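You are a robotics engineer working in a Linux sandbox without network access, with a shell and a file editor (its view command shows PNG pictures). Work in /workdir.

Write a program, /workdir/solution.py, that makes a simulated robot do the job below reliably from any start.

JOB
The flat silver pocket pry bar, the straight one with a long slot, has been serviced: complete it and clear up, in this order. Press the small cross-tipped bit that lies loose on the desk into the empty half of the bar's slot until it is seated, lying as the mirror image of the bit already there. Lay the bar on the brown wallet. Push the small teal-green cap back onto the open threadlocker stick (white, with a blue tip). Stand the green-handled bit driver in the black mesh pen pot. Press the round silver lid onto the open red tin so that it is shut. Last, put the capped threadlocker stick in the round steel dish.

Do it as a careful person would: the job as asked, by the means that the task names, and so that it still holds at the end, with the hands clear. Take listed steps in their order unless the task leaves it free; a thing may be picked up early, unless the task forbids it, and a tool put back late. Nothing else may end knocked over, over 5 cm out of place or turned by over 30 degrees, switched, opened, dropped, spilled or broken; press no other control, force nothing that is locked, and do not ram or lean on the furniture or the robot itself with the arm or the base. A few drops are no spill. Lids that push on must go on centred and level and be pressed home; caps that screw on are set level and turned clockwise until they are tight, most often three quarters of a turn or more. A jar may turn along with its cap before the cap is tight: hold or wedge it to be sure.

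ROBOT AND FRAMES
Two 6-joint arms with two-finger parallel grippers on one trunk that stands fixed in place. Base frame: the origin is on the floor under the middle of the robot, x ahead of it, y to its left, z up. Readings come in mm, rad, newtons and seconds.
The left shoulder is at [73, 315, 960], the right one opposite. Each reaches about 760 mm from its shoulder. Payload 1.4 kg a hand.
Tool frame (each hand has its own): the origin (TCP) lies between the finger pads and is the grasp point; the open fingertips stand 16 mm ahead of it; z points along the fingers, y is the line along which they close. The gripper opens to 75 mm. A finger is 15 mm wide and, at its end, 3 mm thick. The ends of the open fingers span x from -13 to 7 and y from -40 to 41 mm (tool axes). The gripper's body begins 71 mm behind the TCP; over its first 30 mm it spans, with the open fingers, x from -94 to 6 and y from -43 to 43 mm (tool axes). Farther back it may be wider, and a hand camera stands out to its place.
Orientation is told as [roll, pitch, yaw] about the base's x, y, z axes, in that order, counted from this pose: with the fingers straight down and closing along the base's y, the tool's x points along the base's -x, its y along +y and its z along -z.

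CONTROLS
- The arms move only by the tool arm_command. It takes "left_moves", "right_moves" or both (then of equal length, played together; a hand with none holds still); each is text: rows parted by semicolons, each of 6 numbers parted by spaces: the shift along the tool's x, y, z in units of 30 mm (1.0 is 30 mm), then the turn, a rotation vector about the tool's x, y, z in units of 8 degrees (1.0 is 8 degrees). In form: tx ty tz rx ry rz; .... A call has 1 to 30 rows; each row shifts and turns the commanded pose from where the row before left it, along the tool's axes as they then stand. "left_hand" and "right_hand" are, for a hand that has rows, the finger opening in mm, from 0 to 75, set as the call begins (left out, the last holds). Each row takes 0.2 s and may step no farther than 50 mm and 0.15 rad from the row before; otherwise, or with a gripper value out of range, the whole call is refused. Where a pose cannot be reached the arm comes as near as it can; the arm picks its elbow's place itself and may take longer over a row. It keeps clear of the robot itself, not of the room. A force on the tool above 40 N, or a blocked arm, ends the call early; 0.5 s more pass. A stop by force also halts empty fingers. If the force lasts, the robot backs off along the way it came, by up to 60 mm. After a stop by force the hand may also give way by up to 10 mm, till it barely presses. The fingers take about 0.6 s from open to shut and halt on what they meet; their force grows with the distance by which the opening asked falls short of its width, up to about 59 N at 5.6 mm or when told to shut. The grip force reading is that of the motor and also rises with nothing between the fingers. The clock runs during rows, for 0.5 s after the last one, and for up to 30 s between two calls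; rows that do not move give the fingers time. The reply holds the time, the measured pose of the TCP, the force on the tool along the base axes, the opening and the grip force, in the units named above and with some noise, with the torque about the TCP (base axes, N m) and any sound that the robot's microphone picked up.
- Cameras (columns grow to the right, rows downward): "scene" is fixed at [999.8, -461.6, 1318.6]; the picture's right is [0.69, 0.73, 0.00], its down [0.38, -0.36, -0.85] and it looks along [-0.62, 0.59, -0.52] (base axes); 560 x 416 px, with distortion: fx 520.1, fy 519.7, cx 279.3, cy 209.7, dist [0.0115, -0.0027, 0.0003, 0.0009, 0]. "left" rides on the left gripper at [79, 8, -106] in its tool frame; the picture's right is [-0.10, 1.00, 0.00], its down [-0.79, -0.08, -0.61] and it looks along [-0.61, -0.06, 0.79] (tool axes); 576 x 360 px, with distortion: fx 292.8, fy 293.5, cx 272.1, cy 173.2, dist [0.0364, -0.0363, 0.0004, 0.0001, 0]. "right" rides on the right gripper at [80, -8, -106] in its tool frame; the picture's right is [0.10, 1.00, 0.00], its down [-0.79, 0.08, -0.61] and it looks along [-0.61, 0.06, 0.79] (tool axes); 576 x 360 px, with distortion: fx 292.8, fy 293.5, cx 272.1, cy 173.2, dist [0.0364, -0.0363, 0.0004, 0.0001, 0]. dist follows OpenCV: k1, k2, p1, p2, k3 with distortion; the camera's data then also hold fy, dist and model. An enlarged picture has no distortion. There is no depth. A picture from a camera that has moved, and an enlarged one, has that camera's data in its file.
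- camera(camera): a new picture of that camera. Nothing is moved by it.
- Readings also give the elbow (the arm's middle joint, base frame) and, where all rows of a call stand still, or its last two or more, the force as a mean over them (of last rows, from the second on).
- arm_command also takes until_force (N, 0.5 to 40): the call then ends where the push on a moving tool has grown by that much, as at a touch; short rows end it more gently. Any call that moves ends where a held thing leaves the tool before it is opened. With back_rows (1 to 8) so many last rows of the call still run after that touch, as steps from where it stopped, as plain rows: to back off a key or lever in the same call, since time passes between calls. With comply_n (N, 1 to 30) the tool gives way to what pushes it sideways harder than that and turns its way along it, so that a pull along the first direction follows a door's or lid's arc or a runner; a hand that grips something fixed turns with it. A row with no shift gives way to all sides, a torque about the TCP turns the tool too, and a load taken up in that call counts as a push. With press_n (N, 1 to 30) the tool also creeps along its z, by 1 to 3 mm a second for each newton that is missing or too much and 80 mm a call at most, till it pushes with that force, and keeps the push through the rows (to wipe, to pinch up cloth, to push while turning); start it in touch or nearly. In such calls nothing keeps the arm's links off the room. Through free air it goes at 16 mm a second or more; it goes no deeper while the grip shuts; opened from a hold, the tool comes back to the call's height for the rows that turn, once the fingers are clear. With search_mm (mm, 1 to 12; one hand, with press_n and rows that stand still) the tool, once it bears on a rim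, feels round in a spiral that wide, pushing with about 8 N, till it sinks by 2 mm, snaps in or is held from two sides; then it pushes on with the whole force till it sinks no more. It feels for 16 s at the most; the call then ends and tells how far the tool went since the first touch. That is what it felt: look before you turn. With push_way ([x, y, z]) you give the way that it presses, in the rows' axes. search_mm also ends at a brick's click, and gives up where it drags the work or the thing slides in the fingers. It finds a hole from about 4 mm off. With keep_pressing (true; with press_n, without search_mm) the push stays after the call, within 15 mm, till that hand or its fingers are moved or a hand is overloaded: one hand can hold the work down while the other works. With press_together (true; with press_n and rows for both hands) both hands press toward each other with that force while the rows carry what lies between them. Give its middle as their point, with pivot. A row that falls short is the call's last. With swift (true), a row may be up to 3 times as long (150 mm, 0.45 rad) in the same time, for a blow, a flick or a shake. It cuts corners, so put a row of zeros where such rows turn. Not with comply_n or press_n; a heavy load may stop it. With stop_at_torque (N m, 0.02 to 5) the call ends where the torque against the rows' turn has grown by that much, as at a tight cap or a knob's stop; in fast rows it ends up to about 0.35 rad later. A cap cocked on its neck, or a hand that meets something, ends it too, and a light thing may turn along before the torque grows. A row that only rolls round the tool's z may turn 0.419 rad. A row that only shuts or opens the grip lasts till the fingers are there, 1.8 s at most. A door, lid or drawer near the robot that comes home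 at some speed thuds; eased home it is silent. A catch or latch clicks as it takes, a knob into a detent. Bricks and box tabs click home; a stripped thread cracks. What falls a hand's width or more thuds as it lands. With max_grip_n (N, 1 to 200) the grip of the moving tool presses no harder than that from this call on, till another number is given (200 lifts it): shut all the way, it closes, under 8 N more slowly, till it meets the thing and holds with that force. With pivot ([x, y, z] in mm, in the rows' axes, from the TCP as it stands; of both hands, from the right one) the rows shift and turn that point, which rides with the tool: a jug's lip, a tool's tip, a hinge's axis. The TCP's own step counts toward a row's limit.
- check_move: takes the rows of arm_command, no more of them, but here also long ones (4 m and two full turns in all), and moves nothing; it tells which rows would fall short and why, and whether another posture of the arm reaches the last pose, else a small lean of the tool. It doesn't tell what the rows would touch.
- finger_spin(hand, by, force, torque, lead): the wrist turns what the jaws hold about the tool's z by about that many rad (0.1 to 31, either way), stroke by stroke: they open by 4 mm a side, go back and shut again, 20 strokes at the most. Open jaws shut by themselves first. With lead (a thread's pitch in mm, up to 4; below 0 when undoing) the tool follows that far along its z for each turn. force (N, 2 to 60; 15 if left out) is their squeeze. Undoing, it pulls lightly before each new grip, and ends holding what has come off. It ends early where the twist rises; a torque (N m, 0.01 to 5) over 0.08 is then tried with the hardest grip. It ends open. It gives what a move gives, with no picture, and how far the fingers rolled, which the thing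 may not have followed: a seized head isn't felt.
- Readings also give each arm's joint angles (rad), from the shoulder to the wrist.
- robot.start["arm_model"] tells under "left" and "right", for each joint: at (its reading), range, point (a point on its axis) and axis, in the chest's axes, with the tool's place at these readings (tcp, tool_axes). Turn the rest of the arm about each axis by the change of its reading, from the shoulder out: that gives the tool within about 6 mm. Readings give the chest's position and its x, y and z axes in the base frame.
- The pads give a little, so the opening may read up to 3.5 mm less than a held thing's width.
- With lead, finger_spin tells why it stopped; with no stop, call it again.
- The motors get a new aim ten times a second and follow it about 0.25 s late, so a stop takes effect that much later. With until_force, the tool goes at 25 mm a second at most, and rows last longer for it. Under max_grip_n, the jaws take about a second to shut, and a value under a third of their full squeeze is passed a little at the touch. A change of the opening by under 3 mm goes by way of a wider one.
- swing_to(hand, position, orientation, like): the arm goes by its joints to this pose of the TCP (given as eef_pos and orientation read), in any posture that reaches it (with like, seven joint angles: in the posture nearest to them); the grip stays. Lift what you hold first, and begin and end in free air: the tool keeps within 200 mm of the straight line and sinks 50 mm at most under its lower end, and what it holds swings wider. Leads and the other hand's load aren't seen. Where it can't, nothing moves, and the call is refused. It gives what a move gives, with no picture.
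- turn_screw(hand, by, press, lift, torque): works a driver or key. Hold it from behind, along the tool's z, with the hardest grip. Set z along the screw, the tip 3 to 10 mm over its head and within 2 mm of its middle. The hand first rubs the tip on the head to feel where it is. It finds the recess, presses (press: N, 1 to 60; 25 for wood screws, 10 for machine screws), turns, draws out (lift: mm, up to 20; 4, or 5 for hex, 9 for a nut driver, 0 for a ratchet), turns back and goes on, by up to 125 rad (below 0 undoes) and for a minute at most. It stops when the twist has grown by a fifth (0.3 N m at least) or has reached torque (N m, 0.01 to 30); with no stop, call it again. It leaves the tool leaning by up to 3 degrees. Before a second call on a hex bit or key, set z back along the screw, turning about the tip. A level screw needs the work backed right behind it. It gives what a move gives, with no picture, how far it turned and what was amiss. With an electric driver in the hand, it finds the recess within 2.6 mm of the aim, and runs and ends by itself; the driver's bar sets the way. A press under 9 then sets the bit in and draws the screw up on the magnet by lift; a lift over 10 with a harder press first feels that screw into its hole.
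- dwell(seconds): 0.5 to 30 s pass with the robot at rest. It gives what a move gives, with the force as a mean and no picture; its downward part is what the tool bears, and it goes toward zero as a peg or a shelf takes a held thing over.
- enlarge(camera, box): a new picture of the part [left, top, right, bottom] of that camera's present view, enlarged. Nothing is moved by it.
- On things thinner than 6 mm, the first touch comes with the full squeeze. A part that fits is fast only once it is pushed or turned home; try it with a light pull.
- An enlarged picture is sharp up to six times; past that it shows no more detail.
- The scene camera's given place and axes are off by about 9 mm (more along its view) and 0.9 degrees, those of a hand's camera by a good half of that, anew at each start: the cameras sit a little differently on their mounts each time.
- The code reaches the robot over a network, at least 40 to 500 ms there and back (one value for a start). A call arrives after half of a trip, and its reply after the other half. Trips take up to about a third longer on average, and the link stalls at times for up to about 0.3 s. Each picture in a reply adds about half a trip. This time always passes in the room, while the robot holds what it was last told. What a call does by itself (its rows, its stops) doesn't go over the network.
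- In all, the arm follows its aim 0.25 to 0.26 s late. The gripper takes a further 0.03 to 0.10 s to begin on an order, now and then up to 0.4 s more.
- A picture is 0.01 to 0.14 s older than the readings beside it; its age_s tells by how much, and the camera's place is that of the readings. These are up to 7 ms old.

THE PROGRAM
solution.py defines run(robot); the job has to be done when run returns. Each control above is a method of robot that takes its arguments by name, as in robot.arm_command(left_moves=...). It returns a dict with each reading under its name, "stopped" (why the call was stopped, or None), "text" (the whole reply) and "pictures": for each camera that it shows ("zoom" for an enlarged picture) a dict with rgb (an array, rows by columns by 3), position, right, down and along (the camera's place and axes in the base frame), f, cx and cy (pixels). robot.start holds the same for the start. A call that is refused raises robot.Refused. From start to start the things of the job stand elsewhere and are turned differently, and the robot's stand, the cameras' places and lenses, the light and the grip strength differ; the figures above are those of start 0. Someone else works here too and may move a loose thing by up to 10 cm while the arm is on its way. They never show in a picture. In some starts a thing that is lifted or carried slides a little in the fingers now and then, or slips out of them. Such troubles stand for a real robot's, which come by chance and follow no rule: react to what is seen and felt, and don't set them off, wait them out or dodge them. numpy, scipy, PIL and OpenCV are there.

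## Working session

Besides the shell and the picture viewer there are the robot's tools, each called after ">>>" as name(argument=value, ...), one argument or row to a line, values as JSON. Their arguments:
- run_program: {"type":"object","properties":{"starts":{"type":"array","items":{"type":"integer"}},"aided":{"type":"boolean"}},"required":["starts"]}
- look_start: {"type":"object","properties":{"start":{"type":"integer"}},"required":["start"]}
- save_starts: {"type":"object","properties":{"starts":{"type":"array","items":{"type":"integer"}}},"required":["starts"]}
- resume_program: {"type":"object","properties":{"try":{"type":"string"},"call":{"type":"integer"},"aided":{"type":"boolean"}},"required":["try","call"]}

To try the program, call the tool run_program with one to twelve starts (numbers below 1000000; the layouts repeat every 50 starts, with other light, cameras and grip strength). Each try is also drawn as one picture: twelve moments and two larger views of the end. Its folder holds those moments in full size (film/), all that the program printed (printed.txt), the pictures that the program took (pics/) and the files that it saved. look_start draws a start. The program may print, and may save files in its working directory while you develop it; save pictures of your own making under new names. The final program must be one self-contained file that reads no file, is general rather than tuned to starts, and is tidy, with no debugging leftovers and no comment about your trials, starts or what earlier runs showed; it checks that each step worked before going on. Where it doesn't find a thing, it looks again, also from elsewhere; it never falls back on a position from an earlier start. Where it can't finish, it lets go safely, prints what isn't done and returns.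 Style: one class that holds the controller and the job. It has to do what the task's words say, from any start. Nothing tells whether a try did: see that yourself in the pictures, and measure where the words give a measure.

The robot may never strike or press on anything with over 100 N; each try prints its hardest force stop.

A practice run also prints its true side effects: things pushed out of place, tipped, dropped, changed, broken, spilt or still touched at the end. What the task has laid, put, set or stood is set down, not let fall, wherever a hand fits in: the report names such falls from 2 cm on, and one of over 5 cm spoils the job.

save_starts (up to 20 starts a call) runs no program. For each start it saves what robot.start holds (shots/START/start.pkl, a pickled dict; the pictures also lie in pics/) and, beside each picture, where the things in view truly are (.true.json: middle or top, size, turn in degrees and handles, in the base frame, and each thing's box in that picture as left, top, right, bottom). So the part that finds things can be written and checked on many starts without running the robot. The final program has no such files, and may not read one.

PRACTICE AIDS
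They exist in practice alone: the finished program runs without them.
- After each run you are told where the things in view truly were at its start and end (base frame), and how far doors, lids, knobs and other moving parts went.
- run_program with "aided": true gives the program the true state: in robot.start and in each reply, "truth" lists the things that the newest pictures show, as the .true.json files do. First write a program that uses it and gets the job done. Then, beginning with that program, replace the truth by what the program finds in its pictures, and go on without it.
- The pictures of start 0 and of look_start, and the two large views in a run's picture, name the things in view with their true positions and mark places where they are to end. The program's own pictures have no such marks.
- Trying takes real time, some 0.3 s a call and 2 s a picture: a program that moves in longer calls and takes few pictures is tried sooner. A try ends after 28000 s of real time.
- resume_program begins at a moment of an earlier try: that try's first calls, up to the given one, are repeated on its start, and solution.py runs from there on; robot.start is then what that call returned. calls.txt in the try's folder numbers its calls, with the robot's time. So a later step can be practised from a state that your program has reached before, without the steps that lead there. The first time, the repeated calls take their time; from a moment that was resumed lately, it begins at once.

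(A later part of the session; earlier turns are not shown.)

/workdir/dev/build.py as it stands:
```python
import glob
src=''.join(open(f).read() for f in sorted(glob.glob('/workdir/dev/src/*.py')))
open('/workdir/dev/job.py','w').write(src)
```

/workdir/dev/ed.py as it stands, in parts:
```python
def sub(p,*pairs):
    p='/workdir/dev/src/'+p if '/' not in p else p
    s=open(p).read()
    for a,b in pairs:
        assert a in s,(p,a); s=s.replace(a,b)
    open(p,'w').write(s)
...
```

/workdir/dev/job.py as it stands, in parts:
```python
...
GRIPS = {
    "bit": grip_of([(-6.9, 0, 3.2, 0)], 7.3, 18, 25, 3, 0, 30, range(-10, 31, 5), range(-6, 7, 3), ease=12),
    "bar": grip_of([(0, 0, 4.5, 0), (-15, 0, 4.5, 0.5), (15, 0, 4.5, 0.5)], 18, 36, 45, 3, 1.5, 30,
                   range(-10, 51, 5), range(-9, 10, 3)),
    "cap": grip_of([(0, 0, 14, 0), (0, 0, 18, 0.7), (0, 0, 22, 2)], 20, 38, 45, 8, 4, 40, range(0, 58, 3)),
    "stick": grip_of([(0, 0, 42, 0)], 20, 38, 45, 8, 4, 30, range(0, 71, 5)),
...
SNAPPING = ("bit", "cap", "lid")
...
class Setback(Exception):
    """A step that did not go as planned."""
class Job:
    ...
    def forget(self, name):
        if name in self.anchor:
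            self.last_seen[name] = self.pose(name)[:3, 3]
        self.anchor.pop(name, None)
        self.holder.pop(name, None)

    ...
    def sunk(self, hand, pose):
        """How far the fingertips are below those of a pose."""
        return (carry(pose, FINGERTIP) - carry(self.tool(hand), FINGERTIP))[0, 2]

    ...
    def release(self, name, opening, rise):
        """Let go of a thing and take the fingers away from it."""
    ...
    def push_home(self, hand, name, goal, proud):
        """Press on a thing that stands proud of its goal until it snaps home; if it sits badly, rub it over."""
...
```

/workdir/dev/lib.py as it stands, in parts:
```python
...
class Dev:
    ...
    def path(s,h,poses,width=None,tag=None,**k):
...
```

```bash
cd /workdir; cat dev/src/50_move.py dev/src/60_look.py
```

```text
    # ------------------------------------------------------------ moving

    def call(self, control, **arguments):
        reply = getattr(self.robot, control)(**arguments)
        self.readings.update(reply)
        for hand, arm in self.arm.items():
            motors = self.solve(hand, self.read_pose(hand))[0]
            arm.motors, arm.lag = motors, np.clip(arm.lag + arm.motors - motors, -PLAY, PLAY)
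        self.snapped |= any(word in str(reply.get("heard")) for word in ("snap", "click"))
        return reply

    def play(self, hand, path, **options):
        """Command these joint angles one after the other, in rows that are short enough."""
        arm, rows = self.arm[hand], []
        arm.parked = False
        for goal in np.clip(path + arm.bias, *(arm.limits + [0.01, -0.01]).T):
            start = self.solve(hand, arm.aim)[0]
            way = change_from(arm.aim, self.forward(hand, goal))
            count = int(max(norm(way[:3]) / 42, norm(way[3:]) / 0.13)) + 1
            for pose in self.forward(hand, np.linspace(start, goal, count + 1)[1:]):
                step = change_from(np.eye(4), inverse(arm.aim) @ pose) / ROW_UNITS
                rows.append(" ".join(f"{value:.5f}" for value in step))
                arm.aim = pose
        for first in range(0, len(rows), 30):
            moves = {hand + "_moves": ";".join(rows[first:first + 30])}
            try:
                reply = self.call("arm_command", **moves, **options)
                stopped = reply["stopped"] or "robot's body" in reply["text"] and "too near the trunk"
            except self.robot.Refused as refusal:
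                stopped = refusal
            if stopped:
                self.halt(hand)
                raise Setback(f"the {hand} arm was stopped: {stopped}")

    def sent(self, hand):
        """The joint angles that were last asked for."""
        return self.solve(hand, self.arm[hand].aim)[0] - self.arm[hand].bias

    def lean_on(self, hand, change):
        """Joints are drawn aside by their load; every command leads them by a bias against it."""
        self.arm[hand].bias = np.clip(self.arm[hand].bias + change, -2 * DEG, 2 * DEG)

    def halt(self, hand):
        """After a call that ended early, both arms are commanded to where they are."""
        for either, arm in self.arm.items():
            arm.aim = self.read_pose(either)
        with suppress(self.robot.Refused):
            self.call("swing_to", hand=hand, position=list(self.readings[hand + "_eef_pos"]),
                      orientation=list(self.readings[hand + "_orientation"]),
                      like=list(self.readings[hand + "_joint angles"]))

    def follow(self, hand, route, pace):
        """Go along a route of joint angles, easing in and out, and lead the joints' friction."""
        route = np.vstack([self.joints(hand), route])
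        poses = self.forward(hand, route)
        legs = change_from(poses[:-1], poses[1:])
        lengths = [norm(legs[:, :3]), 300 * norm(legs[:, 3:]), 350 * abs(np.diff(route[:, 2]))]
        way = np.r_[0, np.cumsum(np.max(lengths, 0) + 1e-6)]
        count = int(way[-1] / pace) + 3
        marks = np.cumsum(np.minimum(np.minimum(np.arange(1, count + 1), np.arange(count, 0, -1)), 2.5))
        path = np.transpose([np.interp(marks / marks[-1] * way[-1], way, angles) for angles in route.T])
        lead, path = np.zeros(6), np.vstack([route[0], path])
        for row, step in zip(path[1:], np.diff(path, axis=0)):
            lead = np.clip(lead + 4 * step, -SLIDING, SLIDING)
            row += lead
        swaying = path[-1, 2] < STRETCHED and way[-1] > 60
        self.play(hand, [*path[1:], *[path[-1]] * (9 if swaying else 1)])
        short = route[-1] - self.joints(hand)
        if abs(short).max() > 6 * DEG:
            self.halt(hand)
            raise Setback(f"the {hand} arm did not get where it was sent")
        self.lean_on(hand, 0.7 * (short - np.clip(short, -SLIDING * 0.8, SLIDING * 0.8)))

    def slide(self, hand, pose, pace=12):
        """Move the tool in a straight line."""
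        start = self.tool(hand)
        poses = nudged(start, np.linspace(0, 1, 7)[1:, None] * change_from(start, pose))
        self.follow(hand, self.joints_for(hand, poses)[0], pace)

    def travel(self, hand, pose):
        """Move the tool by its joints, lifted as far as needed to pass over everything."""
        start, goal = self.joints(hand), self.joints_for(hand, pose)[0]
        best = -np.inf, None
        for lift in np.arange(0, 41, 5) * DEG:
            ends = [np.r_[q[0], max(q[1] - lift, self.arm[hand].limits[1, 0] + 0.05), q[2:]]
                    for q in (start, goal)]
            route = np.vstack([np.linspace(start, ends[0], 5)[1:], np.linspace(*ends, 25)[1:],
                               np.linspace(ends[1], goal, 5)[1:]])
            poses = self.tool(hand, route)
            gaps = self.clearance(poses, self.body(hand))
            away = np.minimum(*(norm(poses[:, :3, 3] - end[:3, 3]) for end in (self.tool(hand), pose)))
            spare = np.min(gaps - np.minimum(0.3 * away, 25))
            best = max(best, (min(spare, 0), route), key=FIRST)
            if spare >= 0:
                break
        self.follow(hand, best[1], 30 if self.held(hand) else 38)

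    def correction(self, hand, pose, within):
        """The step of as few joints as possible toward a pose, and how far off the tool is.

        Joints stick and then jump, so each one that moves adds an error of its own.
        """
        joints = self.joints(hand)
        slopes = self.jacobian(hand, joints, FINGERTIP) / within[:, None]
        miss = slopes @ (self.joints_for(hand, pose)[0] - joints)
        best = np.inf, None
        for used in np.transpose(combinations(*[[False, True]] * 6))[1:]:
            step = np.zeros(6)
            step[used] = np.linalg.lstsq(slopes[:, used], miss, rcond=1e-3)[0]
            expected = np.sum((miss - slopes @ step) ** 2) + np.sum((slopes * JUMP * used) ** 2)
            best = min(best, (expected, step), key=FIRST)
        return best[1], norm(miss)

    def settle(self, hand, pose, across, height=1.5):
        """Jog the joints until the fingertips are within these distances of a pose."""
        arm, within = self.arm[hand], np.r_[across, across, height, np.full(3, 2.5 * DEG)]
        if self.correction(hand, pose, within)[1] < 1:
            return False
        if norm(change_from(self.tool(hand), pose)[:3]) > 6:
            self.slide(hand, pose, 8)
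        for _ in range(6):
            step, miss = self.correction(hand, pose, within)
            if miss < 1:
                break
            before, sense = self.joints(hand), np.sign(step)
            goal, way = before + step, ((step > 0).astype(int), range(6))
            jog = goal + sense * arm.jog[way]
            self.play(hand, [jog, goal + sense * SLIDING * np.clip(abs(step) / STICKING, 0, 1), goal, goal])
            short = np.clip(goal - self.joints(hand), -0.5 * DEG, 0.5 * DEG)
            arm.jog[way] = np.clip(arm.jog[way] + 0.25 * short * sense, SLIDING / 2, 2 * STICKING)
            self.lean_on(hand, short * np.where(sense, 0.25, 1.2))
        return True

    def sunk(self, hand, pose):
        """How far the fingertips are below those of a pose."""
        return (carry(pose, FINGERTIP) - carry(self.tool(hand), FINGERTIP))[0, 2]

    def relax(self, hand):
        """Take the load off the arm: command it to where it is."""
        self.play(hand, np.linspace(self.sent(hand), self.joints(hand), 4)[1:])

    def descend(self, hand, pose, beyond):
        """Come straight down through a pose, by this much at most; whether something stopped it."""
        if self.sunk(hand, pose) < -6:
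            self.slide(hand, raised(pose, 1), 5)
        while (sunk := self.sunk(hand, pose)) < beyond - 1:
            goal = raised(pose, -min(sunk + 4, beyond + 1))
            step = self.correction(hand, goal, np.r_[1, 1, 0.5, np.full(3, 2 * DEG)])[0]
            goal, sense = self.joints(hand) + step, np.sign(step)
            self.play(hand, [goal - step / 2 + sense * STICKING, goal + sense * SLIDING, goal + sense * SLIDING])
            if self.snapped or self.sunk(hand, pose) < sunk + 0.7:
                return True
        return False

    def press(self, hand, pose, newtons):
        """Push straight down on what the hand touches, harder and harder, until it snaps home.

        The soft arm presses by how far its command leads it; a long lead is only taken for a moment.
        """
        for force in np.arange(4, newtons + 1, 4):
            sunk = self.sunk(hand, pose)
            if self.snapped or sunk > 4 + force / 4:
                break
            goal = self.joints_for(hand, raised(pose, -sunk - 1))[0]
            slopes = self.jacobian(hand, goal, FINGERTIP)[:3]
            give = -slopes[2] / STIFFNESS
            forces = np.minimum(force, np.array([BRIEF_LEAD, BRIEF_LEAD, LASTING_LEAD]) / norm(slopes @ give))
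            self.play(hand, goal + np.outer(forces, give))
        self.relax(hand)

    def grip(self, hand, width, **options):
        self.arm[hand].opening = width
        self.play(hand, [self.sent(hand)], **{hand + "_hand": float(width)}, **options)

    # ------------------------------------------------------------ planning

    def held(self, hand):
        return [name for name, holder in self.holder.items() if holder == hand]

    def body(self, hand):
        """Points on the hand and on what it holds."""
        return np.vstack([hand_points(self.width(hand))]
                         + [carry(self.in_parent(name), hull_points(SHAPES[name])) for name in self.held(hand)])

    def clearance(self, poses, points, ignore=()):
        """The least distance from points that ride with each pose to the trunk, the desk and what rests there."""
        spots = carry(poses, points)
        gap = np.maximum(spots[..., 0] - TRUNK_FRONT, spots[..., 2] - TRUNK_TOP).min(1)
        if "desk" not in ignore:
            gap = np.minimum(gap, spots[..., 2].min(1) - DESK)
        for name in set(self.anchor) - set(self.holder) - set(ignore):
            form = SHAPES[name]
            local = carry(inverse(self.pose(name)), spots)
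            outside = abs(local - form.middle) - form.half
            beside = norm(np.maximum(outside[..., :2], 0)) + np.minimum(outside[..., :2].max(-1), 0)
            if form.radius:
                beside = norm(local[..., :2]) - form.radius
            if name in WALLS:
                beside = np.maximum(beside, -beside - WALLS[name])
            distance = np.hypot(np.maximum(beside, 0), np.maximum(outside[..., 2], 0))
            gap = np.minimum(gap, (distance + np.minimum(np.maximum(beside, outside[..., 2]), 0)).min(1))
        return gap

    def rate(self, hand, poses, points, ignore=(), rise=15):
        """What it costs to come down to each pose: high near a limit, a thing or a mishap, else about 0."""
        cost = np.full(len(poses), np.inf)
        room = self.solve(hand, poses @ inverse(self.tool(hand)) @ self.read_pose(hand))[1]
        near = np.flatnonzero(room > -0.15)
        if len(near):
            room = np.minimum(*(self.joints_for(hand, raised(poses[near], z), 2)[1] for z in (0, rise)))
            near, room = near[room > 0.02], room[room > 0.02]
        if len(near):
            gap = np.minimum.reduce(
                [self.clearance(raised(poses[near], z), points, (*ignore, "desk")) for z in (0, rise / 2)]
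                + [self.clearance(poses[near], HOUSING)])
            cost[near] = np.where(gap > 2, (0.11 / room) ** 2 + 12 / np.maximum(gap, 2), np.inf)
        for failed in (pose for either, pose in self.mishaps if either == hand):
            cost += 2 * np.exp(-norm(change_from(failed, poses) / np.repeat([200, 0.7], 3)) ** 2)
        return cost

    # ------------------------------------------------------------ looking

    def picture(self, hand, name=None, camera=None, whole=False):
        """A view, as a rule from the hand's own camera: all of it, or enlarged on a thing."""
        camera = camera or hand
        if name is None:
            return self.as_view(hand, camera, self.call("camera", camera=camera)["pictures"][camera])
        lens = self.lens[camera]
        here = SimpleNamespace(hand=hand, camera=camera, joints=self.joints(hand), width=self.width(hand))
        seen, slopes = self.seen_pose(name, here, self.state)
        form = self.shape_of(name, here)
        points = carry(seen, form.points if whole else form.focus)
        margin = 6 + 2 * np.sqrt(np.trace((slopes @ self.cover @ slopes.T)[:2, :2]))
        pixels = np.vstack([project(lens, points + [side, side, 0]) for side in (-margin, margin)])
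        low, high = np.clip([pixels.min(0), pixels.max(0)], 0, lens.size)
        size = lens.size * np.clip(((high - low) / lens.size).max(), 1 / 6, 1)
        low = np.clip((low + high - size) / 2, 0, lens.size - size)
        box = [round(value) for value in np.r_[low, low + size]]
        return self.as_view(hand, camera, self.call("enlarge", camera=camera, box=box)["pictures"]["zoom"])

    @staticmethod
    def merit(fit, share=0.0):
        """How good a fit is; 0 if it does not convince, or covers less than this share of the outline."""
        if not fit or fit.share < share or fit.surprise > 30:
            return 0
        return (fit.score + fit.quality) * (fit.score > (0.3 if fit.expected else 0.42) and fit.quality > 0.3)

    def track(self, name, view):
        """Fit a thing to a view, and take the result if it convinces."""
        fit = self.match(name, view)
        if self.merit(fit, 0.45):
            self.accept(fit)
        return self.merit(fit, 0.45) > 0

    def measure(self, hand, name, camera=None):
        """Measure a thing in an enlarged picture; if it fits badly, it may have shifted.

        What the hand's camera cannot see is left to the scene camera.
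        """
        view, before = self.picture(hand, name, camera), self.belief()
        fit = self.match(name, view)
        if fit is None and camera is None and name not in self.holder:
            return self.measure(hand, name, "scene")
        if self.merit(fit) < 1.35:
            self.doubt(name, 3 * SLID if name in self.holder else SHIFTED)
            shifted = self.match(name, view)
            if self.merit(shifted) > max(self.merit(fit) + 0.1, SHAPES[name].sure):
                fit = shifted
        self.accept(fit if self.merit(fit) else before)
        return self.merit(fit) > 0

    def look(self, hand, name, camera=None):
        """Measure a thing that has to be about where it is believed to be."""
        if not self.measure(hand, name, camera):
            if name not in self.holder:
                self.forget(name)
            raise Setback(f"the {name} is not where it was")

    def watch(self, hand, *names):
        """Measure things that are close together from the scene camera, as far as it shows them."""
        view = self.picture(hand, names[0], "scene")
        return all([self.track(name, view) for name in names])

    def lift(self, hand):
        """Raise a hand by its shoulder until it is above all that may stand on the desk."""
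        route = self.joints(hand) - np.outer(np.arange(0, 0.5, 0.02), np.eye(6)[1])
        route = route[route[:, 1] > self.arm[hand].limits[1, 0]]
        low = np.sum(carry(self.tool(hand, route), self.body(hand))[..., 2].min(1) < HIGH)
        if low:
            self.follow(hand, route[:low + 1][-1:], 25)

    def park(self, hand):
        """Lift a hand and swing it out to its own side."""
        arm = self.arm[hand]
        if not arm.parked:
            swing = arm.at[0] + arm.axes[0, 2] * (0.6 * arm.side - heading(arm.tool[:3, 3] - arm.points[0]))
            self.lift(hand)
            self.travel(hand, self.tool(hand, np.r_[swing, arm.at[1] - 0.2, arm.at[2:]]))
            arm.parked = True

    def use(self, hand):
        self.park(HANDS[hand == "left"])

    def overlook(self, place, aside=0.0):
        """Bring the better placed camera to look down on a place, past what its hand holds."""
        best = np.inf, None, None
        for hand, arm in self.arm.items():
            target = np.r_[place[:2], DESK]
            gazes = np.array([[-0.45, 0.38, 0.81], [-0.45, -0.38, 0.81]] if self.held(hand) else [[-0.37, 0, 0.93]])
            yaw, tilt, far, gaze = combinations(np.arange(-90, 91, 15) * DEG, np.arange(-20, 51, 5) * DEG,
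                                                [1, 1.15, 1.3, 1.5], range(len(gazes)))
            axes = pointing(heading(target - arm.points[0]) + yaw, tilt)[:, :3, :3]
            camera = target - 290 * far[:, None] * (axes @ gazes[gaze, :, None])[..., 0]
            poses = frame(camera - axes @ arm.mount[:3, 3], axes)
            cost = self.rate(hand, poses, self.body(hand), rise=0) + abs(yaw - aside) + 2 * abs(tilt) + 2 * far
            cost += norm(target - arm.points[0]) / 400 + 0.2 * arm.parked
            cost[carry(poses, self.body(hand))[..., 2].min(1) < HIGH] = np.inf
            best = min(best, (cost.min(), hand, poses[cost.argmin()]), key=FIRST)
        _, hand, pose = best
        if hand is None:
            raise Setback("a place on the desk is out of sight")
        self.use(hand)
        self.lift(hand)
        self.travel(hand, pose)
        return hand

    def survey(self, swing=0.0):
        """Pictures of the whole desk, from the hands that are empty."""
        views = []
        for hand in (hand for hand in HANDS if not self.held(hand)):
            self.use(hand)
            self.lift(hand)
            for posture in SURVEY[hand]:
                self.follow(hand, [posture + swing * np.eye(6)[0]], 38)
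                if self.width(hand) > 70:
                    self.track("fingers", self.picture(hand, "fingers"))
                if self.width(hand) > 1:
                    self.grip(hand, 0)
                views.append(self.picture(hand))
        return views

    def choose(self, view, guesses, spread, least):
        """Fit each guess, a name and a pose, to a view; take the best if it has more than the least merit."""
        fits = []
        for name, pose in guesses:
            self.believe(name, pose, spread)
            fits.append(self.match(name, view))
            del self.anchor[name]
        merit, fit = max(((self.merit(fit, 0.4), fit) for fit in fits), key=FIRST)
        if merit > least:
            self.accept(fit)
        return merit

    def confirm(self, name, pose):
        """Check a sighting from close by, if in doubt from other sides too, and which way it lies."""
        guesses = [(name, pose @ turned(Z, turn)) for turn in (0, np.pi)[:1 + (name in ("bar", "bit", "driver"))]]
        if name == "cap":
            guesses += [(FALLEN[name], pose @ turned(Z, turn)) for turn in AROUND]
        for aside in (0.0, 0.9, -0.9):
            hand = self.overlook(pose[:3, 3], aside)
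            self.believe(name, pose)
            merit = self.choose(self.picture(hand, name, whole=True), guesses, LYING, SHAPES[name].sure)
            if merit > SHAPES[name].sure or not merit:
                break
        return merit > SHAPES[name].sure

    def outlooks(self, name):
        """Ever wider sets of views in which to search for a thing."""
        if name in self.last_seen:
            yield [self.picture(self.overlook(self.last_seen[name], aside)) for aside in (-0.8, 0.8)]
        for swing in (0.0, 0.25, -0.25):
            yield self.survey(swing)

    def search(self, name, outlooks):
        """Find a thing, upright or fallen over, in one of these sets of views."""
        kinds = {name, FALLEN.get(name)} & set(MARKS | LATER_MARKS)
        for views in outlooks:
            found = [(score, kind, pose) for kind in kinds for score, pose in islice(self.sightings(kind, views), 3)]
            if any(self.confirm(kind, pose) for _, kind, pose in sorted(found, key=FIRST, reverse=True)[:4]):
                return True
        return False

    def need(self, *names):
        """Know where these things are, and have them upright."""
        for name in filter(None, names):
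            if not ({name, FALLEN.get(name)} & set(self.anchor) or self.search(name, self.outlooks(name))):
                raise Setback(f"the {name} is nowhere to be seen")
            if FALLEN.get(name) in self.anchor:
                self.stand_up(name)

    def find_all(self):
        """Survey the desk. The bar, the bit and whatever is in doubt are checked from close by."""
        for hand in HANDS:
            self.lift(hand)
        views = self.survey()
        self.calibrate(views)
        for name in MARKS:
            for _, pose in islice(self.sightings(name, views), name not in ("bar", "bit")):
                self.believe(name, pose)
                if sum(self.track(name, view) for view in views) < 2:
                    self.forget(name)
        for name in MARKS:
            if name in self.anchor:
                self.doubt(name, SHIFTED / 2)
            else:
                self.search(name, [views])
        for name in ("wallet", "tin", "dish", "pot"):
            if name in self.anchor:
                self.watch("left", name)
```

```bash
cd /workdir; cat dev/src/70_handle.py
```

```text
    # ------------------------------------------------------------ handling

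    @staticmethod
    def grasps(name):
        """Tool poses in a thing's frame by which it can be picked up, and their costs."""
        grip = GRIPS[name]
        yaws = AROUND if SHAPES[name].radius else [np.pi, 0]
        yaw, spot, tilt, lean = combinations(yaws, range(len(grip.spots)), grip.tilts, grip.leans)
        spot = np.array(grip.spots, float)[spot]
        poses = pointing(yaw, tilt * DEG, lean * DEG)
        poses[:, :3, 3] = spot[:, :3] - poses[:, :3, :3] @ (FINGERTIP - grip.depth * Z)
        tips = np.vstack([finger(side, grip.opening)[0][:4] for side in (-1, 1)])
        poses[:, 2, 3] += np.maximum(grip.floor - carry(poses, tips)[..., 2].min(1), 0)
        return poses, spot[:, 3] + (tilt ** 2 + 16 * lean ** 2) / grip.ease ** 2

    def taking(self, name, pose):
        """For each hand and grasp, the cost of taking a thing up from this pose or of leaving it there.

        An arm wavers most along its reach, so the fingers had better close across it.
        """
        grip, ignore = GRIPS[name], [name, HOMES.get(name)] if pose[2, 3] > DESK + 2 else [name]
        grasps, costs = self.grasps(name)
        poses, play = pose @ grasps, grip.opening - grip.width
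        return np.array([costs + self.rate(hand, poses, hand_points(grip.opening), ignore)
                         + 20 / play * abs(np.cos(heading(poses[:, :3, 1]) - heading(pose[:3, 3] - arm.points[0])))
                         for hand, arm in self.arm.items()])

    def plan(self, name):
        """What to pick up so as to bring a thing home, with which hand and grasp, and the halt at
        which to leave it: the thing, or its home, may first have to be set in a handier place."""
        home, grasps, start = HOMES.get(name), self.grasps(name)[0], self.belief()
        goals, goal_costs = self.goals(name)
        kinds, leans = len(grasps) // (len(AROUND) if SHAPES[name].radius else 1), len(GRIPS[name].leans)

        @cache
        def placing(hand, kind, _home_pose):
            squared = grasps[kind * leans + leans // 2]
            return np.min(goal_costs + self.rate_goals(HANDS[hand], name, squared, goals)) * (1 + (name in SNAPPING))

        def homeward(limit):
            cost, best = self.taking(name, self.pose(name)), (limit, None)
            for hand, grasp in zip(*np.unravel_index(np.argsort(cost, None), cost.shape)):
                if cost[hand, grasp] >= best[0]:
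                    break
                total = cost[hand, grasp] + placing(hand, grasp % kinds // leans, self.home(name).tobytes())
                best = min(best, (total, (hand, grasp)), key=FIRST)
            return best

        least, choice = homeward(np.inf)
        best = name, choice, None
        for mover in (name, home) if home in GRIPS else (name,):
            here = self.taking(mover, self.pose(mover))
            for detour, pose in self.halts(mover):
                if detour + here.min() + 2 < least:
                    first = detour + here + self.taking(mover, pose)
                    self.believe(mover, pose)
                    second, onward = homeward(least - first.min()) if first.min() < least else (0, None)
                    self.accept(start)
                    if onward:
                        least, best = first.min() + second, (mover, divmod(first.argmin(), first.shape[1]), pose)
                        if second < 3.5:
                            break
        mover, choice, halt = best
        if choice is None:
            self.forget(name)
            self.forget(home)
            raise Setback(f"no hand can take the {name} where it belongs")
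        return mover, HANDS[choice[0]], self.grasps(mover)[0][choice[1]], halt

    def halts(self, name):
        """Free poses on the desk, between a thing and the others, and the cost of going by them."""
        start, found = self.pose(name), []
        ways = [(self.pose(other) - start)[:3, 3] * [1, 1, 0] for other in self.anchor if other not in self.holder]
        for far in (30, 70, 120, 190):
            bearings = {round(heading(way) / 0.4): way / norm(way) for way in ways if norm(way) > far}
            for bearing, turn in zip(*combinations(list(bearings), np.arange(-135, 181, 45) * DEG)):
                pose = nudged(start, np.r_[far * bearings[bearing], turn * Z])
                pose[2, 3] = DESK
                if self.clearance(pose[None], hull_points(SHAPES[name]), [name, "desk"])[0] > 25:
                    found.append((2 + far / 200 + abs(turn) / 4, pose))
        return sorted(found, key=FIRST)

    def home(self, name):
        """The pose of a thing's home; a fallen thing is stood up where it lies."""
        if name in HOMES:
            return self.pose(HOMES[name])
        return frame((self.taken_at[name] if name in self.holder else self.pose(name))[:3, 3])

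    def rate_goals(self, hand, name, grasp, goals):
        home = HOMES.get(name)
        load = carry(inverse(grasp), hull_points(SHAPES[name]))
        poses = self.home(name) @ goals @ grasp
        ignore = [name] if home in WALLS else [name, home]
        return self.rate(hand, poses, np.vstack([hand_points(GRIPS[name].opening), load]), ignore, GRIPS[name].rise)

    def goals(self, name):
        """Poses in the frame of its home at which a thing may be let go, and their costs."""
        if name == "bit":
            roll = np.arange(-2, 3)
            return SEAT @ turned(X, roll * 4 * DEG, (0, 0, 3.2)), roll ** 2
        if name == "bar":
            return raised(turned(Z, AROUND), 18), 0.5 * np.sin(AROUND) ** 2
        if name == "driver":
            turn, lean, way = combinations(AROUND, [0, 12 * DEG, 22 * DEG], AROUND[::3])
            upright = turned(Z, turn) @ turned(Y, np.pi / 2) @ frame([0, 0, -11.5])
            leaning = turned(Z, way) @ frame(np.outer(-58 * np.tan(lean), X)) @ turned(Y, lean) @ turned(Z, -way)
            return raised(leaning @ raised(upright, 61), 4), lean
        if name == "capped stick":
            turn, far, way = combinations(AROUND, [0, 18, 36], AROUND[::3])
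            places = np.c_[far * np.cos(way), far * np.sin(way), np.full(len(far), 13.5)]
            return frame(places) @ turned(Z, turn), far / 50
        resting = (TOPPLED | {"cap": frame(-55.6 * Z), "lid": frame(-54.5 * Z)})[name]
        return turned(Z, AROUND) @ inverse(resting), np.zeros(len(AROUND))

    def align(self, hand, pose_of, names, across, height=1.5):
        """Look and correct in turn, until a look leaves nothing to correct."""
        self.settle(hand, pose_of(), 1.5 * across, height)
        for _ in range(3):
            for name in names:
                self.look(hand, name)
            if "cap" in names and "stick" in names:
                self.watch(hand, "stick", "cap")
            if not self.settle(hand, pose_of(), across, height):
                return
        if norm(change_from(self.tool(hand), pose_of())[:2]) > 3 * across:
            raise Setback(f"the {hand} arm does not settle")

    def feel_desk(self, hand):
        """Tell the filter that the fingertips touch the desk."""
        self.visit(hand, self.joints(hand))
        tool, slopes = self.linearise(lambda states: self.tool(hand, None, states), self.state)
        tips = carry(tool, np.vstack([finger(side, self.width(hand))[0][:4] for side in (-1, 1)]))
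        tip = tips[tips[:, 2].argmin()]
        fit = self.weigh(self.state, slopes, np.r_[Z, np.cross(tip - tool[:3, 3], Z)][None],
                         DESK - tip[2:], np.array([4.0]))
        if fit.surprise < 16:
            self.accept(fit)

    def pick(self, name, hand, grasp):
        def above(height):
            return raised(self.pose(name) @ grasp, height)

        grip = GRIPS[name]
        top = max(SHAPES[name].top - carry(grasp, FINGERTIP)[0, 2], 0)
        self.use(hand)
        self.grip(hand, grip.opening)
        self.travel(hand, above(top + 40))
        self.look(hand, name)
        self.align(hand, lambda: above(top + 8), [name], min((grip.opening - grip.width) / 7, 2), 3)
        if grip.floor:
            self.align(hand, lambda: above(0), [name], 1.6, 1.6)
        else:
            self.settle(hand, above(3), 1.0)
            if self.descend(hand, above(0), 8):
                self.feel_desk(hand)
            self.relax(hand)
            self.look(hand, name)
        self.grip(hand, 0, max_grip_n=grip.force)
        if not self.spans(hand, name):
            self.grip(hand, grip.opening)
            self.doubt(name, SHIFTED)
            raise Setback(f"the {name} was not caught")
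        self.take(name, hand)
        self.slide(hand, raised(self.tool(hand), 15), 6)
        if not self.spans(hand, name):
            raise Setback(f"the {name} has slipped out")

    def take(self, name, hand):
        """From now on the thing rides with the tool, between whose fingers it has been centred."""
        pose = inverse(self.tool(hand)) @ self.pose(name)
        if not SHAPES[name].radius:
            side = np.sign(pose[1, 1])
            pose = nudged(pose, np.r_[0, 0, 0, np.cross(pose[:3, 1], side * Y)])
        middle = carry(pose, SHAPES[name].middle)[0]
        self.taken_at[name], self.holder[name] = self.pose(name), hand
        self.believe(name, nudged(pose, -middle[1] * np.eye(6)[1]), TAKEN)

    def spans(self, hand, name):
        """Whether the fingers stand as far apart as a thing is wide."""
        return -4.5 < self.width(hand) - GRIPS[name].width < 3

    def rake(self, name):
        """Draw a thing that lies too far off toward the arms, with the edges of the fingers.

        They come down behind a flat thing; beside a round one they are laid low, which reaches farther.
        """
        form, steep = SHAPES[name], np.arange(15, 51, 5) * DEG
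        opening = 0 if form.radius else min(form.half[0], 55)
        ways = (AROUND, [0], np.array([-62, -52, 52, 62]) * DEG) if form.radius else (AROUND[[6, 18]], steep, [0])
        yaw, tilt, lean, far = combinations(*ways, [25, 40, 55, 70])
        behind = frame([form.half[1] + 12, 0, 2.5 + 6 * abs(lean[0])])
        starts = turned(Z, yaw) @ behind @ pointing(0.0, tilt, lean) @ frame([-7, 0, -16 + 7 * bool(form.radius)])
        pulls = -np.c_[np.cos(yaw), np.sin(yaw), 0 * yaw]
        drawn = self.pose(name) @ frame(far[:, None] * pulls)
        ends = drawn @ frame(12 * pulls) @ starts
        costs = np.array([sum(self.rate(hand, poses, hand_points(opening), [name])
                              for poses in (self.pose(name) @ starts, ends)) / 2 for hand in HANDS])
        costs += tilt + np.minimum(*(norm(drawn[:, :3, 3] - arm.points[0]) for arm in self.arm.values())) / 15
        costs[:, self.clearance(drawn, hull_points(form), [name, "desk"]) < 6] = np.inf
        if np.isfinite(costs.min()):
            side, best = divmod(costs.argmin(), len(far))
            hand, stroke = HANDS[side], inverse(self.pose(name)) @ ends[best]
            self.use(hand)
            self.grip(hand, opening)
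            self.travel(hand, raised(self.pose(name) @ starts[best], form.top + 35))
            self.look(hand, name)
            self.align(hand, lambda: raised(self.pose(name) @ starts[best], 15), [name], 2.5, 3)
            self.settle(hand, self.pose(name) @ starts[best], 3, 1.2)
            self.slide(hand, self.pose(name) @ stroke, 5)
            self.slide(hand, raised(self.pose(name) @ frame(-6 * pulls[best]) @ stroke, 30), 8)
            self.believe(name, drawn[best])
            self.look(hand, name)

    def fetch(self, name):
        """Pick a thing up with a grasp that suits its home, if need be after setting it elsewhere."""
        for thing in {name, HOMES.get(name)} & {"bar", "bit", "cap"}:
            if self.taking(thing, self.pose(thing)).min() > 8:
                self.rake(thing)
        for _ in range(3):
            mover, hand, grasp, halt = self.plan(name)
            self.pick(mover, hand, grasp)
            if halt is None:
                return
            self.put_down(mover, halt)
        raise Setback(f"no grasp of the {name} is of use")

    def hold(self, name):
        """Have a thing, and nothing else, in a hand and know how it sits there; gives the hand."""
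        for other in set(self.holder) - {name}:
            self.put_down(other, self.taken_at[other])
        self.need(name, HOMES.get(name))
        if name not in self.holder:
            self.fetch(name)
        hand = self.holder[name]
        self.doubt(name, SLID)
        if not self.measure(hand, name):
            self.put_down(name, self.taken_at[name])
            raise Setback(f"the {name} sits badly in the hand")
        return hand

    def hover(self, name):
        """Carry a held thing above its home; gives the goal."""
        hand, (goals, costs) = self.holder[name], self.goals(name)
        costs = costs + self.rate_goals(hand, name, inverse(self.in_parent(name)), goals)
        if np.isinf(costs.min()):
            self.put_down(name, self.taken_at[name])
            raise Setback(f"the {name} cannot be taken further as it is held")
        self.use(hand)
        self.travel(hand, self.tool_for(name, goals[costs.argmin()], GRIPS[name].rise))
        self.doubt(name, SLID)
        self.look(hand, name)
        return goals[costs.argmin()]

    def bring(self, name):
        """Fetch a thing, carry it above its home and measure both; gives the hand and the goal."""
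        hand, goal = self.hold(name), self.hover(name)
        self.look(hand, HOMES[name])
        return hand, goal

    def tool_for(self, name, goal, height=0.0):
        """The tool's pose that holds a thing this high above its goal."""
        return raised(self.home(name) @ goal @ inverse(self.in_parent(name)), height)

    def release(self, name, opening, rise):
        """Let go of a thing and take the fingers away from it."""
        hand, pose = self.holder[name], self.pose(name)
        self.relax(hand)
        del self.holder[name]
        self.believe(name, pose, TAKEN)
        self.grip(hand, opening)
        self.slide(hand, raised(self.tool(hand), rise), 8)

    def set_down(self, name, pose, rise):
        """Lower a held thing until it is borne, with the tool about at this pose, and let go."""
        hand = self.holder[name]
        self.settle(hand, raised(pose, 5), 2, 2)
        self.descend(hand, pose, 8)
        self.release(name, GRIPS[name].opening, rise)

    def put_down(self, name, place):
        """Set a held thing down on the desk."""
        hand = self.holder[name]
        self.use(hand)
        self.travel(hand, raised(place @ inverse(self.in_parent(name)), 35))
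        self.doubt(name, SLID)
        self.measure(hand, name)
        self.set_down(name, place @ inverse(self.in_parent(name)), SHAPES[name].top + 25)
        self.believe(name, place)
        self.look(hand, name)

    def stand_up(self, name):
        lying = FALLEN[name]
        hand, goal = self.hold(lying), self.hover(lying)
        place = self.home(lying)
        self.set_down(lying, self.tool_for(lying, goal), SHAPES[name].top + 10)
        self.forget(lying)
        self.believe(name, place)
        self.look(hand, name)

    def offset(self, name):
        """Where a thing is, seen from its home."""
        return (inverse(self.home(name)) @ self.pose(name))[:3, 3]

    # ------------------------------------------------------------ joining

    def line_up(self, name, *heights):
        """Bring a thing close above its home, in two stages; gives the hand and the goal."""
        hand, goal = self.bring(name)
        for height, across in zip(heights, (1.2, 0.8)):
            self.align(hand, lambda: self.tool_for(name, goal, height), [name, HOMES[name]], across, 1.2)
        return hand, goal

    def push_home(self, hand, name, goal, proud):
        """Press on a thing that stands proud of its goal until it snaps home; if it sits badly, rub it over."""
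        axes = self.tool(hand)[:3, :3]
        self.believe(name, self.home(name) @ raised(goal, proud), PLACED)
        for count, spot in enumerate(np.array(PRESS_SPOTS[name])):
            if count or name != "bit":
                self.grip(hand, 40)
                self.look(hand, HOMES[name])
                self.measure(hand, name)
            pose, seat = (frame(carry(where, spot)[0] - axes @ FINGERTIP, axes)
                          for where in (self.pose(name), self.home(name) @ goal))
            self.touch(hand, pose)
            if not self.snapped and norm((seat - pose)[:2, 3]) > 1.5:
                seat[2, 3] = self.tool(hand)[2, 3] - 1
                self.settle(hand, seat, 0.9, 3)
            self.press(hand, seat, 24)
            self.slide(hand, raised(self.tool(hand), 25), 8)
            if self.snapped:
                return
            self.doubt(name, PLACED)
        raise Setback(f"the {name} did not snap home")

    def touch(self, hand, pose):
        """Come down on something with the shut fingertips; whether they met it."""
        self.grip(hand, 0)
        self.travel(hand, raised(pose, 12))
        self.settle(hand, raised(pose, 4), 0.9)
        return self.descend(hand, pose, 8)

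    def over_tin(self, spot, yaws):
        """Bring the better hand steeply above a spot on the tin and measure the tin.

        Gives the hand, and the pose in the tin's frame that puts the fingertips on the spot.
        """
        yaw, tilt = combinations(yaws, np.arange(0, 41, 5) * DEG)
        poses = frame(spot + np.outer(5.6 * np.sin(tilt), Z)) @ pointing(yaw, tilt) @ frame(-FINGERTIP)
        costs = np.array([self.rate(hand, self.pose("tin") @ poses, hand_points(0), ["tin", "lid"], 30) + 6 * tilt
                          + norm(change_from(self.tool(hand), self.pose("tin") @ poses)[:, 3:]) + arm.parked
                          for hand, arm in self.arm.items()])
        if np.isinf(costs.min()):
            raise Setback("no hand reaches the tin")
        side, best = divmod(costs.argmin(), len(poses))
        hand = HANDS[side]
        self.use(hand)
        self.grip(hand, 75)
        self.travel(hand, raised(self.pose("tin") @ poses[best], 30))
        self.look(hand, "tin")
        return hand, poses[best]

    def measure_lid(self, hand):
        """A lid that lies off the middle is cocked, and its edge is easily taken for the tin's rim."""
        spots = [(0, 0), *((far, way) for far in (3, 6, 11) for way in AROUND[::3])]
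        guesses = [("lid", self.pose("tin") @ turned(Z, way) @ frame([far, 0, 54.5]) @ turned(-Y, min(far, 6) * 0.025))
                   for far, way in spots]
        self.believe(*guesses[0], PLACED)
        if self.choose(self.picture(hand, "lid"), guesses, PLACED * [0.6, 0.6, 0.3, 0.6, 0.6, 0.1], 1.1) <= 1.1:
            raise Setback("the lid does not lie on the tin")

    def centre_lid(self):
        """Push a cocked lid to the middle of the tin, by its high edge, with the flat of a finger."""
        miss = self.offset("lid") * [1, 1, 0]
        way = miss / norm(miss)
        hand, pose = self.over_tin(38 * way + 59.5 * Z, heading(way) + AROUND[[6, 18]])
        start = frame(miss + 5 * way) @ pose
        self.grip(hand, 0)
        self.slide(hand, raised(self.pose("tin") @ start, 12))
        self.settle(hand, self.pose("tin") @ start, 2, 1)
        self.slide(hand, self.pose("tin") @ pose, 3)
        self.settle(hand, self.pose("tin") @ pose, 1, 1.5)
        self.slide(hand, raised(self.pose("tin") @ start, 25), 8)

    def press_lid(self):
        """Press the lid that lies on the tin until it snaps in; a cocked one is first set right."""
        allowed = 1.8
        for _ in range(6):
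            self.need("tin")
            hand, pose = self.over_tin(56 * Z, AROUND)
            self.measure_lid(hand)
            if norm(self.offset("lid")[:2]) > allowed:
                self.centre_lid()
                allowed = 1.8
                continue
            if not self.touch(hand, self.pose("tin") @ pose):
                self.forget("lid")
                raise Setback("the lid does not lie on the tin")
            self.press(hand, self.pose("tin") @ pose, 36)
            self.slide(hand, raised(self.tool(hand), 25), 8)
            if self.snapped:
                return
            allowed = 0
        raise Setback("the lid did not snap home")
```

```bash
cd /workdir; cat dev/src/80_job.py; cat dev/devjob.py; cat dev/stub.py dev/sum.sh dev/show.sh
```

```text
    # ------------------------------------------------------------ the job

    def seat_bit(self):
        if not self.snapped:
            hand, goal = self.line_up("bit", 13, 8.8)
            self.release("bit", 12, 20)
            self.push_home(hand, "bit", goal, 4.5)
        self.forget("bit")

    def lay_bar(self):
        hand, goal = self.bring("bar")
        self.set_down("bar", self.tool_for("bar", goal), 40)
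        self.look(hand, "bar")
        self.look(hand, "wallet")
        if norm(self.offset("bar") - 18 * Z) > 25:
            raise Setback("the bar does not lie on the wallet")

    def cap_stick(self):
        if not self.snapped:
            hand, goal = self.line_up("cap", 22, 15.5)
            pose = self.tool_for("cap", goal)
            self.descend(hand, pose, 3)
            if self.sunk(hand, pose) > -8.5:
                self.press(hand, pose, 24)
            if not self.snapped and self.sunk(hand, pose) < -4:
                raise Setback("the cap caught on the stick's tip")
        if "cap" in self.holder:
            self.release("cap", 38, 45)
        if not self.snapped:
            self.push_home(hand, "cap", goal, 2)
        self.forget("cap")
        self.believe("capped stick", self.pose("stick"), LYING / 2)
        self.forget("stick")

    def stand_driver(self):
        """The hand's own camera loses sight of the pot, so the scene camera keeps an eye on it."""
        hand = self.hold("driver")
        self.look(self.overlook(self.pose("pot")[:3, 3]), "pot")
        watched = self.measure(hand, "pot", "scene")
        goal = self.hover("driver")
        if watched:
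            self.look(hand, "pot", "scene")
            self.measure(hand, "driver", "scene")
        self.set_down("driver", self.tool_for("driver", goal), 50)
        self.check_inside(hand, "driver", "green")

    def shut_tin(self):
        if not self.snapped:
            if "lid" in self.holder or "lid" not in self.anchor or self.pose("lid")[2, 3] < DESK + 30:
                self.line_up("lid", 12, 4.5)
                self.release("lid", 75, 25)
            self.press_lid()
        self.forget("lid")

    def put_stick(self):
        hand, goal = self.bring("capped stick")
        self.set_down("capped stick", self.tool_for("capped stick", goal), 55)
        self.check_inside(hand, "capped stick", "teal")

    def check_inside(self, hand, name, colour):
        """A thing's colour has to show in its home, or else the thing must be nowhere outside."""
        home, shown = HOMES[name], 0
        self.forget(name)
        self.park(hand)
        if self.measure(hand, home, "scene"):
            view = self.picture(hand, camera="scene")
            room = carry(inverse(self.eye(view)) @ self.pose(home), lathe(*((SHAPES[home].radius, z) for z in (25, 110))))
            mask = cv2.fillConvexPoly(np.zeros_like(view.free), cv2.convexHull(np.int32(project(view, room))), 1)
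            shown = np.sum(mask * view.cues[colour]) * (room[:, 2].mean() / view.f) ** 2
        if shown < 120 and self.search(name, islice(self.outlooks(name), 2)):
            raise Setback(f"the {name} is not in the {home}")

    def recover(self):
        """After a setback: notice what has slipped out, and get the hands out of the way."""
        for hand in HANDS:
            for name in self.held(hand):
                if not self.spans(hand, name):
                    self.forget(name)
            if not self.arm[hand].parked:
                self.mishaps.append((hand, self.tool(hand)))
                self.slide(hand, raised(self.tool(hand), 20), 8)
                self.lift(hand)

    def attempt(self, step):
        self.snapped, self.mishaps = False, []
        for _ in range(8):
            try:
                step()
                return True
            except Setback as setback:
                print(setback)
                with suppress(Setback):
                    self.recover()
        return False

    def work(self):
        steps = {"press the bit into the bar": self.seat_bit, "lay the bar on the wallet": self.lay_bar,
                 "cap the stick": self.cap_stick, "stand the driver in the pot": self.stand_driver,
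                 "shut the tin": self.shut_tin, "put the stick in the dish": self.put_stick}
        self.find_all()
        for words, step in list(steps.items()):
            if not self.attempt(step):
                break
            del steps[words]
        for name in list(self.holder):
            with suppress(Setback):
                self.put_down(name, self.taken_at[name])
        for hand in HANDS:
            with suppress(Setback):
                self.park(hand)
        print("Not done: " + "; ".join(steps) if steps else "All done.")


def run(robot):
    Job(robot).work()
"""dev subclass: logging"""
import sys; sys.path.insert(0,'/workdir/dev')
import importlib.util, pickle, traceback, time, os, shutil
import numpy as np, cv2
import glob
src=''.join(open(f).read() for f in sorted(glob.glob('/workdir/dev/src/*.py')))
open('job_used.py','w').write(src)
spec=importlib.util.spec_from_file_location('job',os.path.abspath('job_used.py')); job=importlib.util.module_from_spec(spec); sys.modules['job']=job; spec.loader.exec_module(job)
from job import *
np.set_printoptions(precision=2,suppress=True,linewidth=200)
NAMES={'bar':'pocket pry bar','bit':'cross bit','wallet':'wallet','cap':'threadlocker cap','stick':'threadlocker stick','driver':'magnetic bit handle','pot':'pen pot','tin':'lever-lid tin','lid':'tin lid','dish':'steel parts dish'}
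class Packed:
    def __init__(s,rgb): s.data=cv2.imencode('.png',rgb)[1]
    def __reduce__(s): return (cv2.imdecode,(s.data,1))
class Dev(Job):
    def __init__(s,robot):
        s.log=[('start',{},dict(robot.start),None)]; s.out=open('out.txt','w',buffering=1); s.T={t['name']:t for t in robot.start.get('truth',[])}; s.n=0; s.last_view=None
        super().__init__(robot)
    def checkpoint(s,tag):
        d={k:v for k,v in s.__dict__.items() if k not in('robot','out','log')}; d['readings']={k:v for k,v in s.readings.items() if k!='pictures'}; d['calls']=len(s.log)-1
        pickle.dump(d,open('ck_%s.pkl'%tag,'wb'))
    def say(s,*a): print('%3d %5.0f'%(len(s.log)-1,s.readings['clock']),*a,file=s.out)
    def call(s,control,**k):
        r=super().call(control,**k)
        for t in r.get('truth',[]): s.T[t['name']]=t
        r2=dict(r)
        if r.get('pictures'): r2['pictures']={c:p|{'rgb':Packed(p['rgb'])} for c,p in r['pictures'].items()}
        s.log.append((control,k,r2,{h:s.arm[h].aim.copy() for h in HANDS}))
        if r.get('stopped'): s.say('STOP',r['text'][:300])
        if r.get('heard'): s.say('SOUND',r['heard'])
        return r
    def true(s,n):
        t=s.T.get(NAMES[n]); return t and '[%d %d %d] %d %d'%(*t['centre'],t['yaw'],t['tilt'])
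    def true_pose(s,n):
        t=s.T[NAMES[n]]; return frame([*t['centre'][:2],t['foot_top_z'][0]],spin(Z*(t['yaw']+(180 if n=='bit' else 0))*DEG))
    def match(s,name,view,*a,**k):
        f=super().match(name,view,*a,**k)
        if s.mute or s.quiet and view.f<330: return f
        if f is None: s.say('match',name,'not in view'); return f
        msg='%s sc%.2f q%.2f sh%.2f su%.0f'%(name,f.score,f.quality,f.share,f.surprise)
        e=''
        if name!='fingers':
            P=s.pose(name,f.state,view); c=carry(P,SHAPES[name].middle if name!='bar' else np.array([0,0,3.5]))[0]
            if name=='lid': c=carry(P,np.array([0,0,3.5]))[0]
            e='est %s %.0f %.0f true %s'%(c.round(1),heading(P[:3,0])/DEG,np.arccos(min(1,P[2,2]))/DEG,s.true(name))
        s.say('match',view.camera[0],'f%.0f'%view.f,msg,e)
        if not hasattr(view,'im'):
            view.im=(255*(view.rgb[:,:,::-1]/255)**.7).astype(np.uint8); view.k=len(s.log)-1; view.rows=0
        p,d,_=s.outline(name,view,f.state)
        if len(p):
            for a in project(view,carry(inverse(s.eye(view,f.state))@s.pose(name,f.state,view),p)): cv2.circle(view.im,(int(a[0]*16),int(a[1]*16)),10,(0,255,0) if view.rows%2==0 else (255,0,255),-1,cv2.LINE_AA,4)
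        view.rows+=1; cv2.putText(view.im,msg,(3,14+14*view.rows),0,0.42,(0,255,255),1); os.makedirs('ov',exist_ok=True); cv2.imwrite('ov/%03d.jpg'%view.k,view.im)
        return f
    def settle(s,hand,pose,*a,**k):
        n=len(s.log); e0=change_from(s.tool(hand),pose); r=super().settle(hand,pose,*a,**k); e=change_from(s.tool(hand),pose)
        if r: s.say('settle',len(s.log)-n,'from',e0[:3].round(1),'to',e[:3].round(1),'b',(s.arm[hand].bias[1:4]/DEG).round(1))
        return r
    def play(s,hand,path,**k):
        super().play(hand,path,**k)
        if s.ref is not None: s.say('   ',(carry(s.tool(hand),FINGERTIP)-carry(s.ref,FINGERTIP))[0].round(1),'F',s.readings[hand+'_wrist_force'])
    ref=None
    def descend(s,hand,pose,*a):
        s.ref=pose; r=super().descend(hand,pose,*a); s.ref=None; s.say('descend',r); return r
    def press(s,hand,pose,*a):
        s.ref=pose; r=super().press(hand,pose,*a); s.ref=None; s.say('press',r); return r
    def plan(s,name):
        t=time.time(); m,h,g,v=super().plan(name); s.say('PLAN',m,h,'tilt %.0f'%(np.arccos(min(1,-g[2,2]))/DEG),g[:3,3].round(),'%.1fs'%(time.time()-t),'' if v is None else ('VIA',v[:2,3].round(),round(heading(v[:3,0])/DEG))); return m,h,g,v
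    def rake(s,name):
        s.say('RAKE',name,s.true(name)); super().rake(name); s.say('raked',s.true(name))
    def choose(s,view,guesses,*a):
        s.mute=len(guesses)>2; m=super().choose(view,guesses,*a); s.mute=False
        n=[g[0] for g in guesses if g[0] in s.anchor][:1]
        if len(guesses)>2:
            s.say('CHOOSE',n,'%.2f'%m)
            if n: s.match(n[0],view)
        return m
    mute=False
    def centre_lid(s):
        s.say('CENTRE',s.offset('lid')); super().centre_lid()
    def stand_up(s,name):
        s.say('STANDUP',name); super().stand_up(name)
    def outlooks(s,name):
        s.say('SEARCH',name,sys._getframe(1).f_locals.get('shown','')); return super().outlooks(name)
    def take(s,name,hand):
        s.say('TAKE',name,'width',s.width(hand),(inverse(s.tool(hand))@s.pose(name))[:3,3].round(1)); super().take(name,hand)
    def release(s,name,*a):
        h=s.holder[name]; s.say('RELEASE',name,(inverse(s.pose(HOMES[name]))@s.pose(name))[:3,3].round(1) if HOMES.get(name) in s.anchor else ''); super().release(name,*a)
    def recover(s):
        s.ref=None; s.say('SETBACK',repr(sys.exc_info()[1])); super().recover()
    def attempt(s,step):
        s.say('STEP',step.__name__); s.checkpoint(step.__name__); r=super().attempt(step); s.save(); return r
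    def find_all(s):
        s.quiet=True; super().find_all(); s.quiet=False; s.say('found',list(s.anchor))
    quiet=False
    def save(s):
        pickle.dump(s.log,open('log.pkl','wb'))
        pickle.dump({k:getattr(s,k) for k in('state','cover','anchor','holder')},open('state.pkl','wb'))
def runner(fn,cls=Dev):
    def run(robot):
        d=cls(robot)
        try: fn(d)
        except Exception as e:
            d.say(traceback.format_exc()); print('FAILED',repr(e)[:150])
        finally: d.save()
    return run
NAMES['capped stick']='threadlocker stick'
for _k,_v in FALLEN.items(): NAMES[_v]=NAMES[_k]

def resumer(folder,tag,fn):
    """continue from a checkpoint of an earlier try (resume_program at its 'calls')"""
    def run(robot):
        d=Dev.__new__(Dev); d.__dict__.update(pickle.load(open(f'/workdir/runs/{folder}/ck_{tag}.pkl','rb')))
        d.robot=robot; d.out=open('out.txt','w',buffering=1); d.log=[None]*(d.calls+1)
        try: fn(d)
        except Exception as e:
            d.say(traceback.format_exc()); print('FAILED',repr(e)[:150])
        finally: d.save()
    return run
import sys; sys.path.insert(0,'/workdir/dev')
from devjob import *
run=runner(lambda d:d.work())
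#!/bin/bash
# sum.sh runprefix : one block per start
for r in /workdir/runs/$1_*; do echo "== $(basename $r) $(tail -1 $r/out.txt | cut -c1-10) $(grep -E 'All done|Not done|FAILED' $r/printed.txt | cut -c1-100)"
grep -E 'STEP|SETBACK|SEARCH|RAKE|VIA|STOP|Error|CENTRE|STANDUP' $r/out.txt | sed -E "s/^ *([0-9]+) +[0-9]+ /\1 /; s/SETBACK Setback//; s/STEP /#/; s/PLAN //; s/\(.VIA.*/VIA/; s/tilt.*s VIA/VIA/; s/the //g" | cut -c1-90 | tr '\n' ';' ; echo; done
#!/bin/bash
# show.sh run from to [pattern]
awk -v a=$2 -v b=$3 '$1>=a && $1<=b' /workdir/runs/$1/out.txt | grep -E "${4:-.}" | sed -E 's/^ *([0-9]+) +[0-9]+ /\1 /; s/match //; s/\[ +/[/g; s/ +/ /g; s/est //; s/true/T/' | cut -c1-130
```

```bash
cd /workdir; cat dev/ed.py; ls runs | tail -14; ls runs/029_7 | head -30; python - <<'E'
import sys; sys.path.insert(0,'dev')
from ed import *
sub('80_job.py',
("""            if not self.snapped and self.sunk(hand, pose) < -4:
                raise Setback("the cap caught on the stick's tip")
        if "cap" in self.holder:
            self.release("cap", 38, 45)
        if not self.snapped:
            self.push_home(hand, "cap", goal, 2)
""","""            if not self.snapped and self.sunk(hand, pose) < -4:
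                raise Setback("the cap caught on the stick's tip")
            self.release("cap", 38, 45)
            if not self.snapped:
                self.push_home(hand, "cap", goal, 2)
"""),
('''"""After a setback: notice what has slipped out, and get the hands out of the way."""''','''"""After a setback: notice what has slipped out or snapped home, and get the hands out of the way."""'''),
("""                    self.forget(name)
            if not self.arm[hand].parked:""","""                    self.forget(name)
                elif self.snapped and name in SNAPPING:
                    self.release(name, GRIPS[name].opening, 5)
            if not self.arm[hand].parked:"""))
E
python dev/build.py
```

```text
def sub(p,*pairs):
    p='/workdir/dev/src/'+p if '/' not in p else p
    s=open(p).read()
    for a,b in pairs:
        assert a in s,(p,a); s=s.replace(a,b)
    open(p,'w').write(s)
def cut(p,a,b,new):
    p='/workdir/dev/src/'+p if '/' not in p else p
    s=open(p).read(); i=s.index(a); k=s.index(b,i) if b else len(s); open(p,'w').write(s[:i]+new+s[k:])
027_start3
028_start3
029_start1
029_start10
029_start11
029_start13
029_start16
029_start17
029_start2
029_start34
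029_start4
029_start6
029_start7
029_start9ls: cannot access 'runs/029_7': No such file or directory
```

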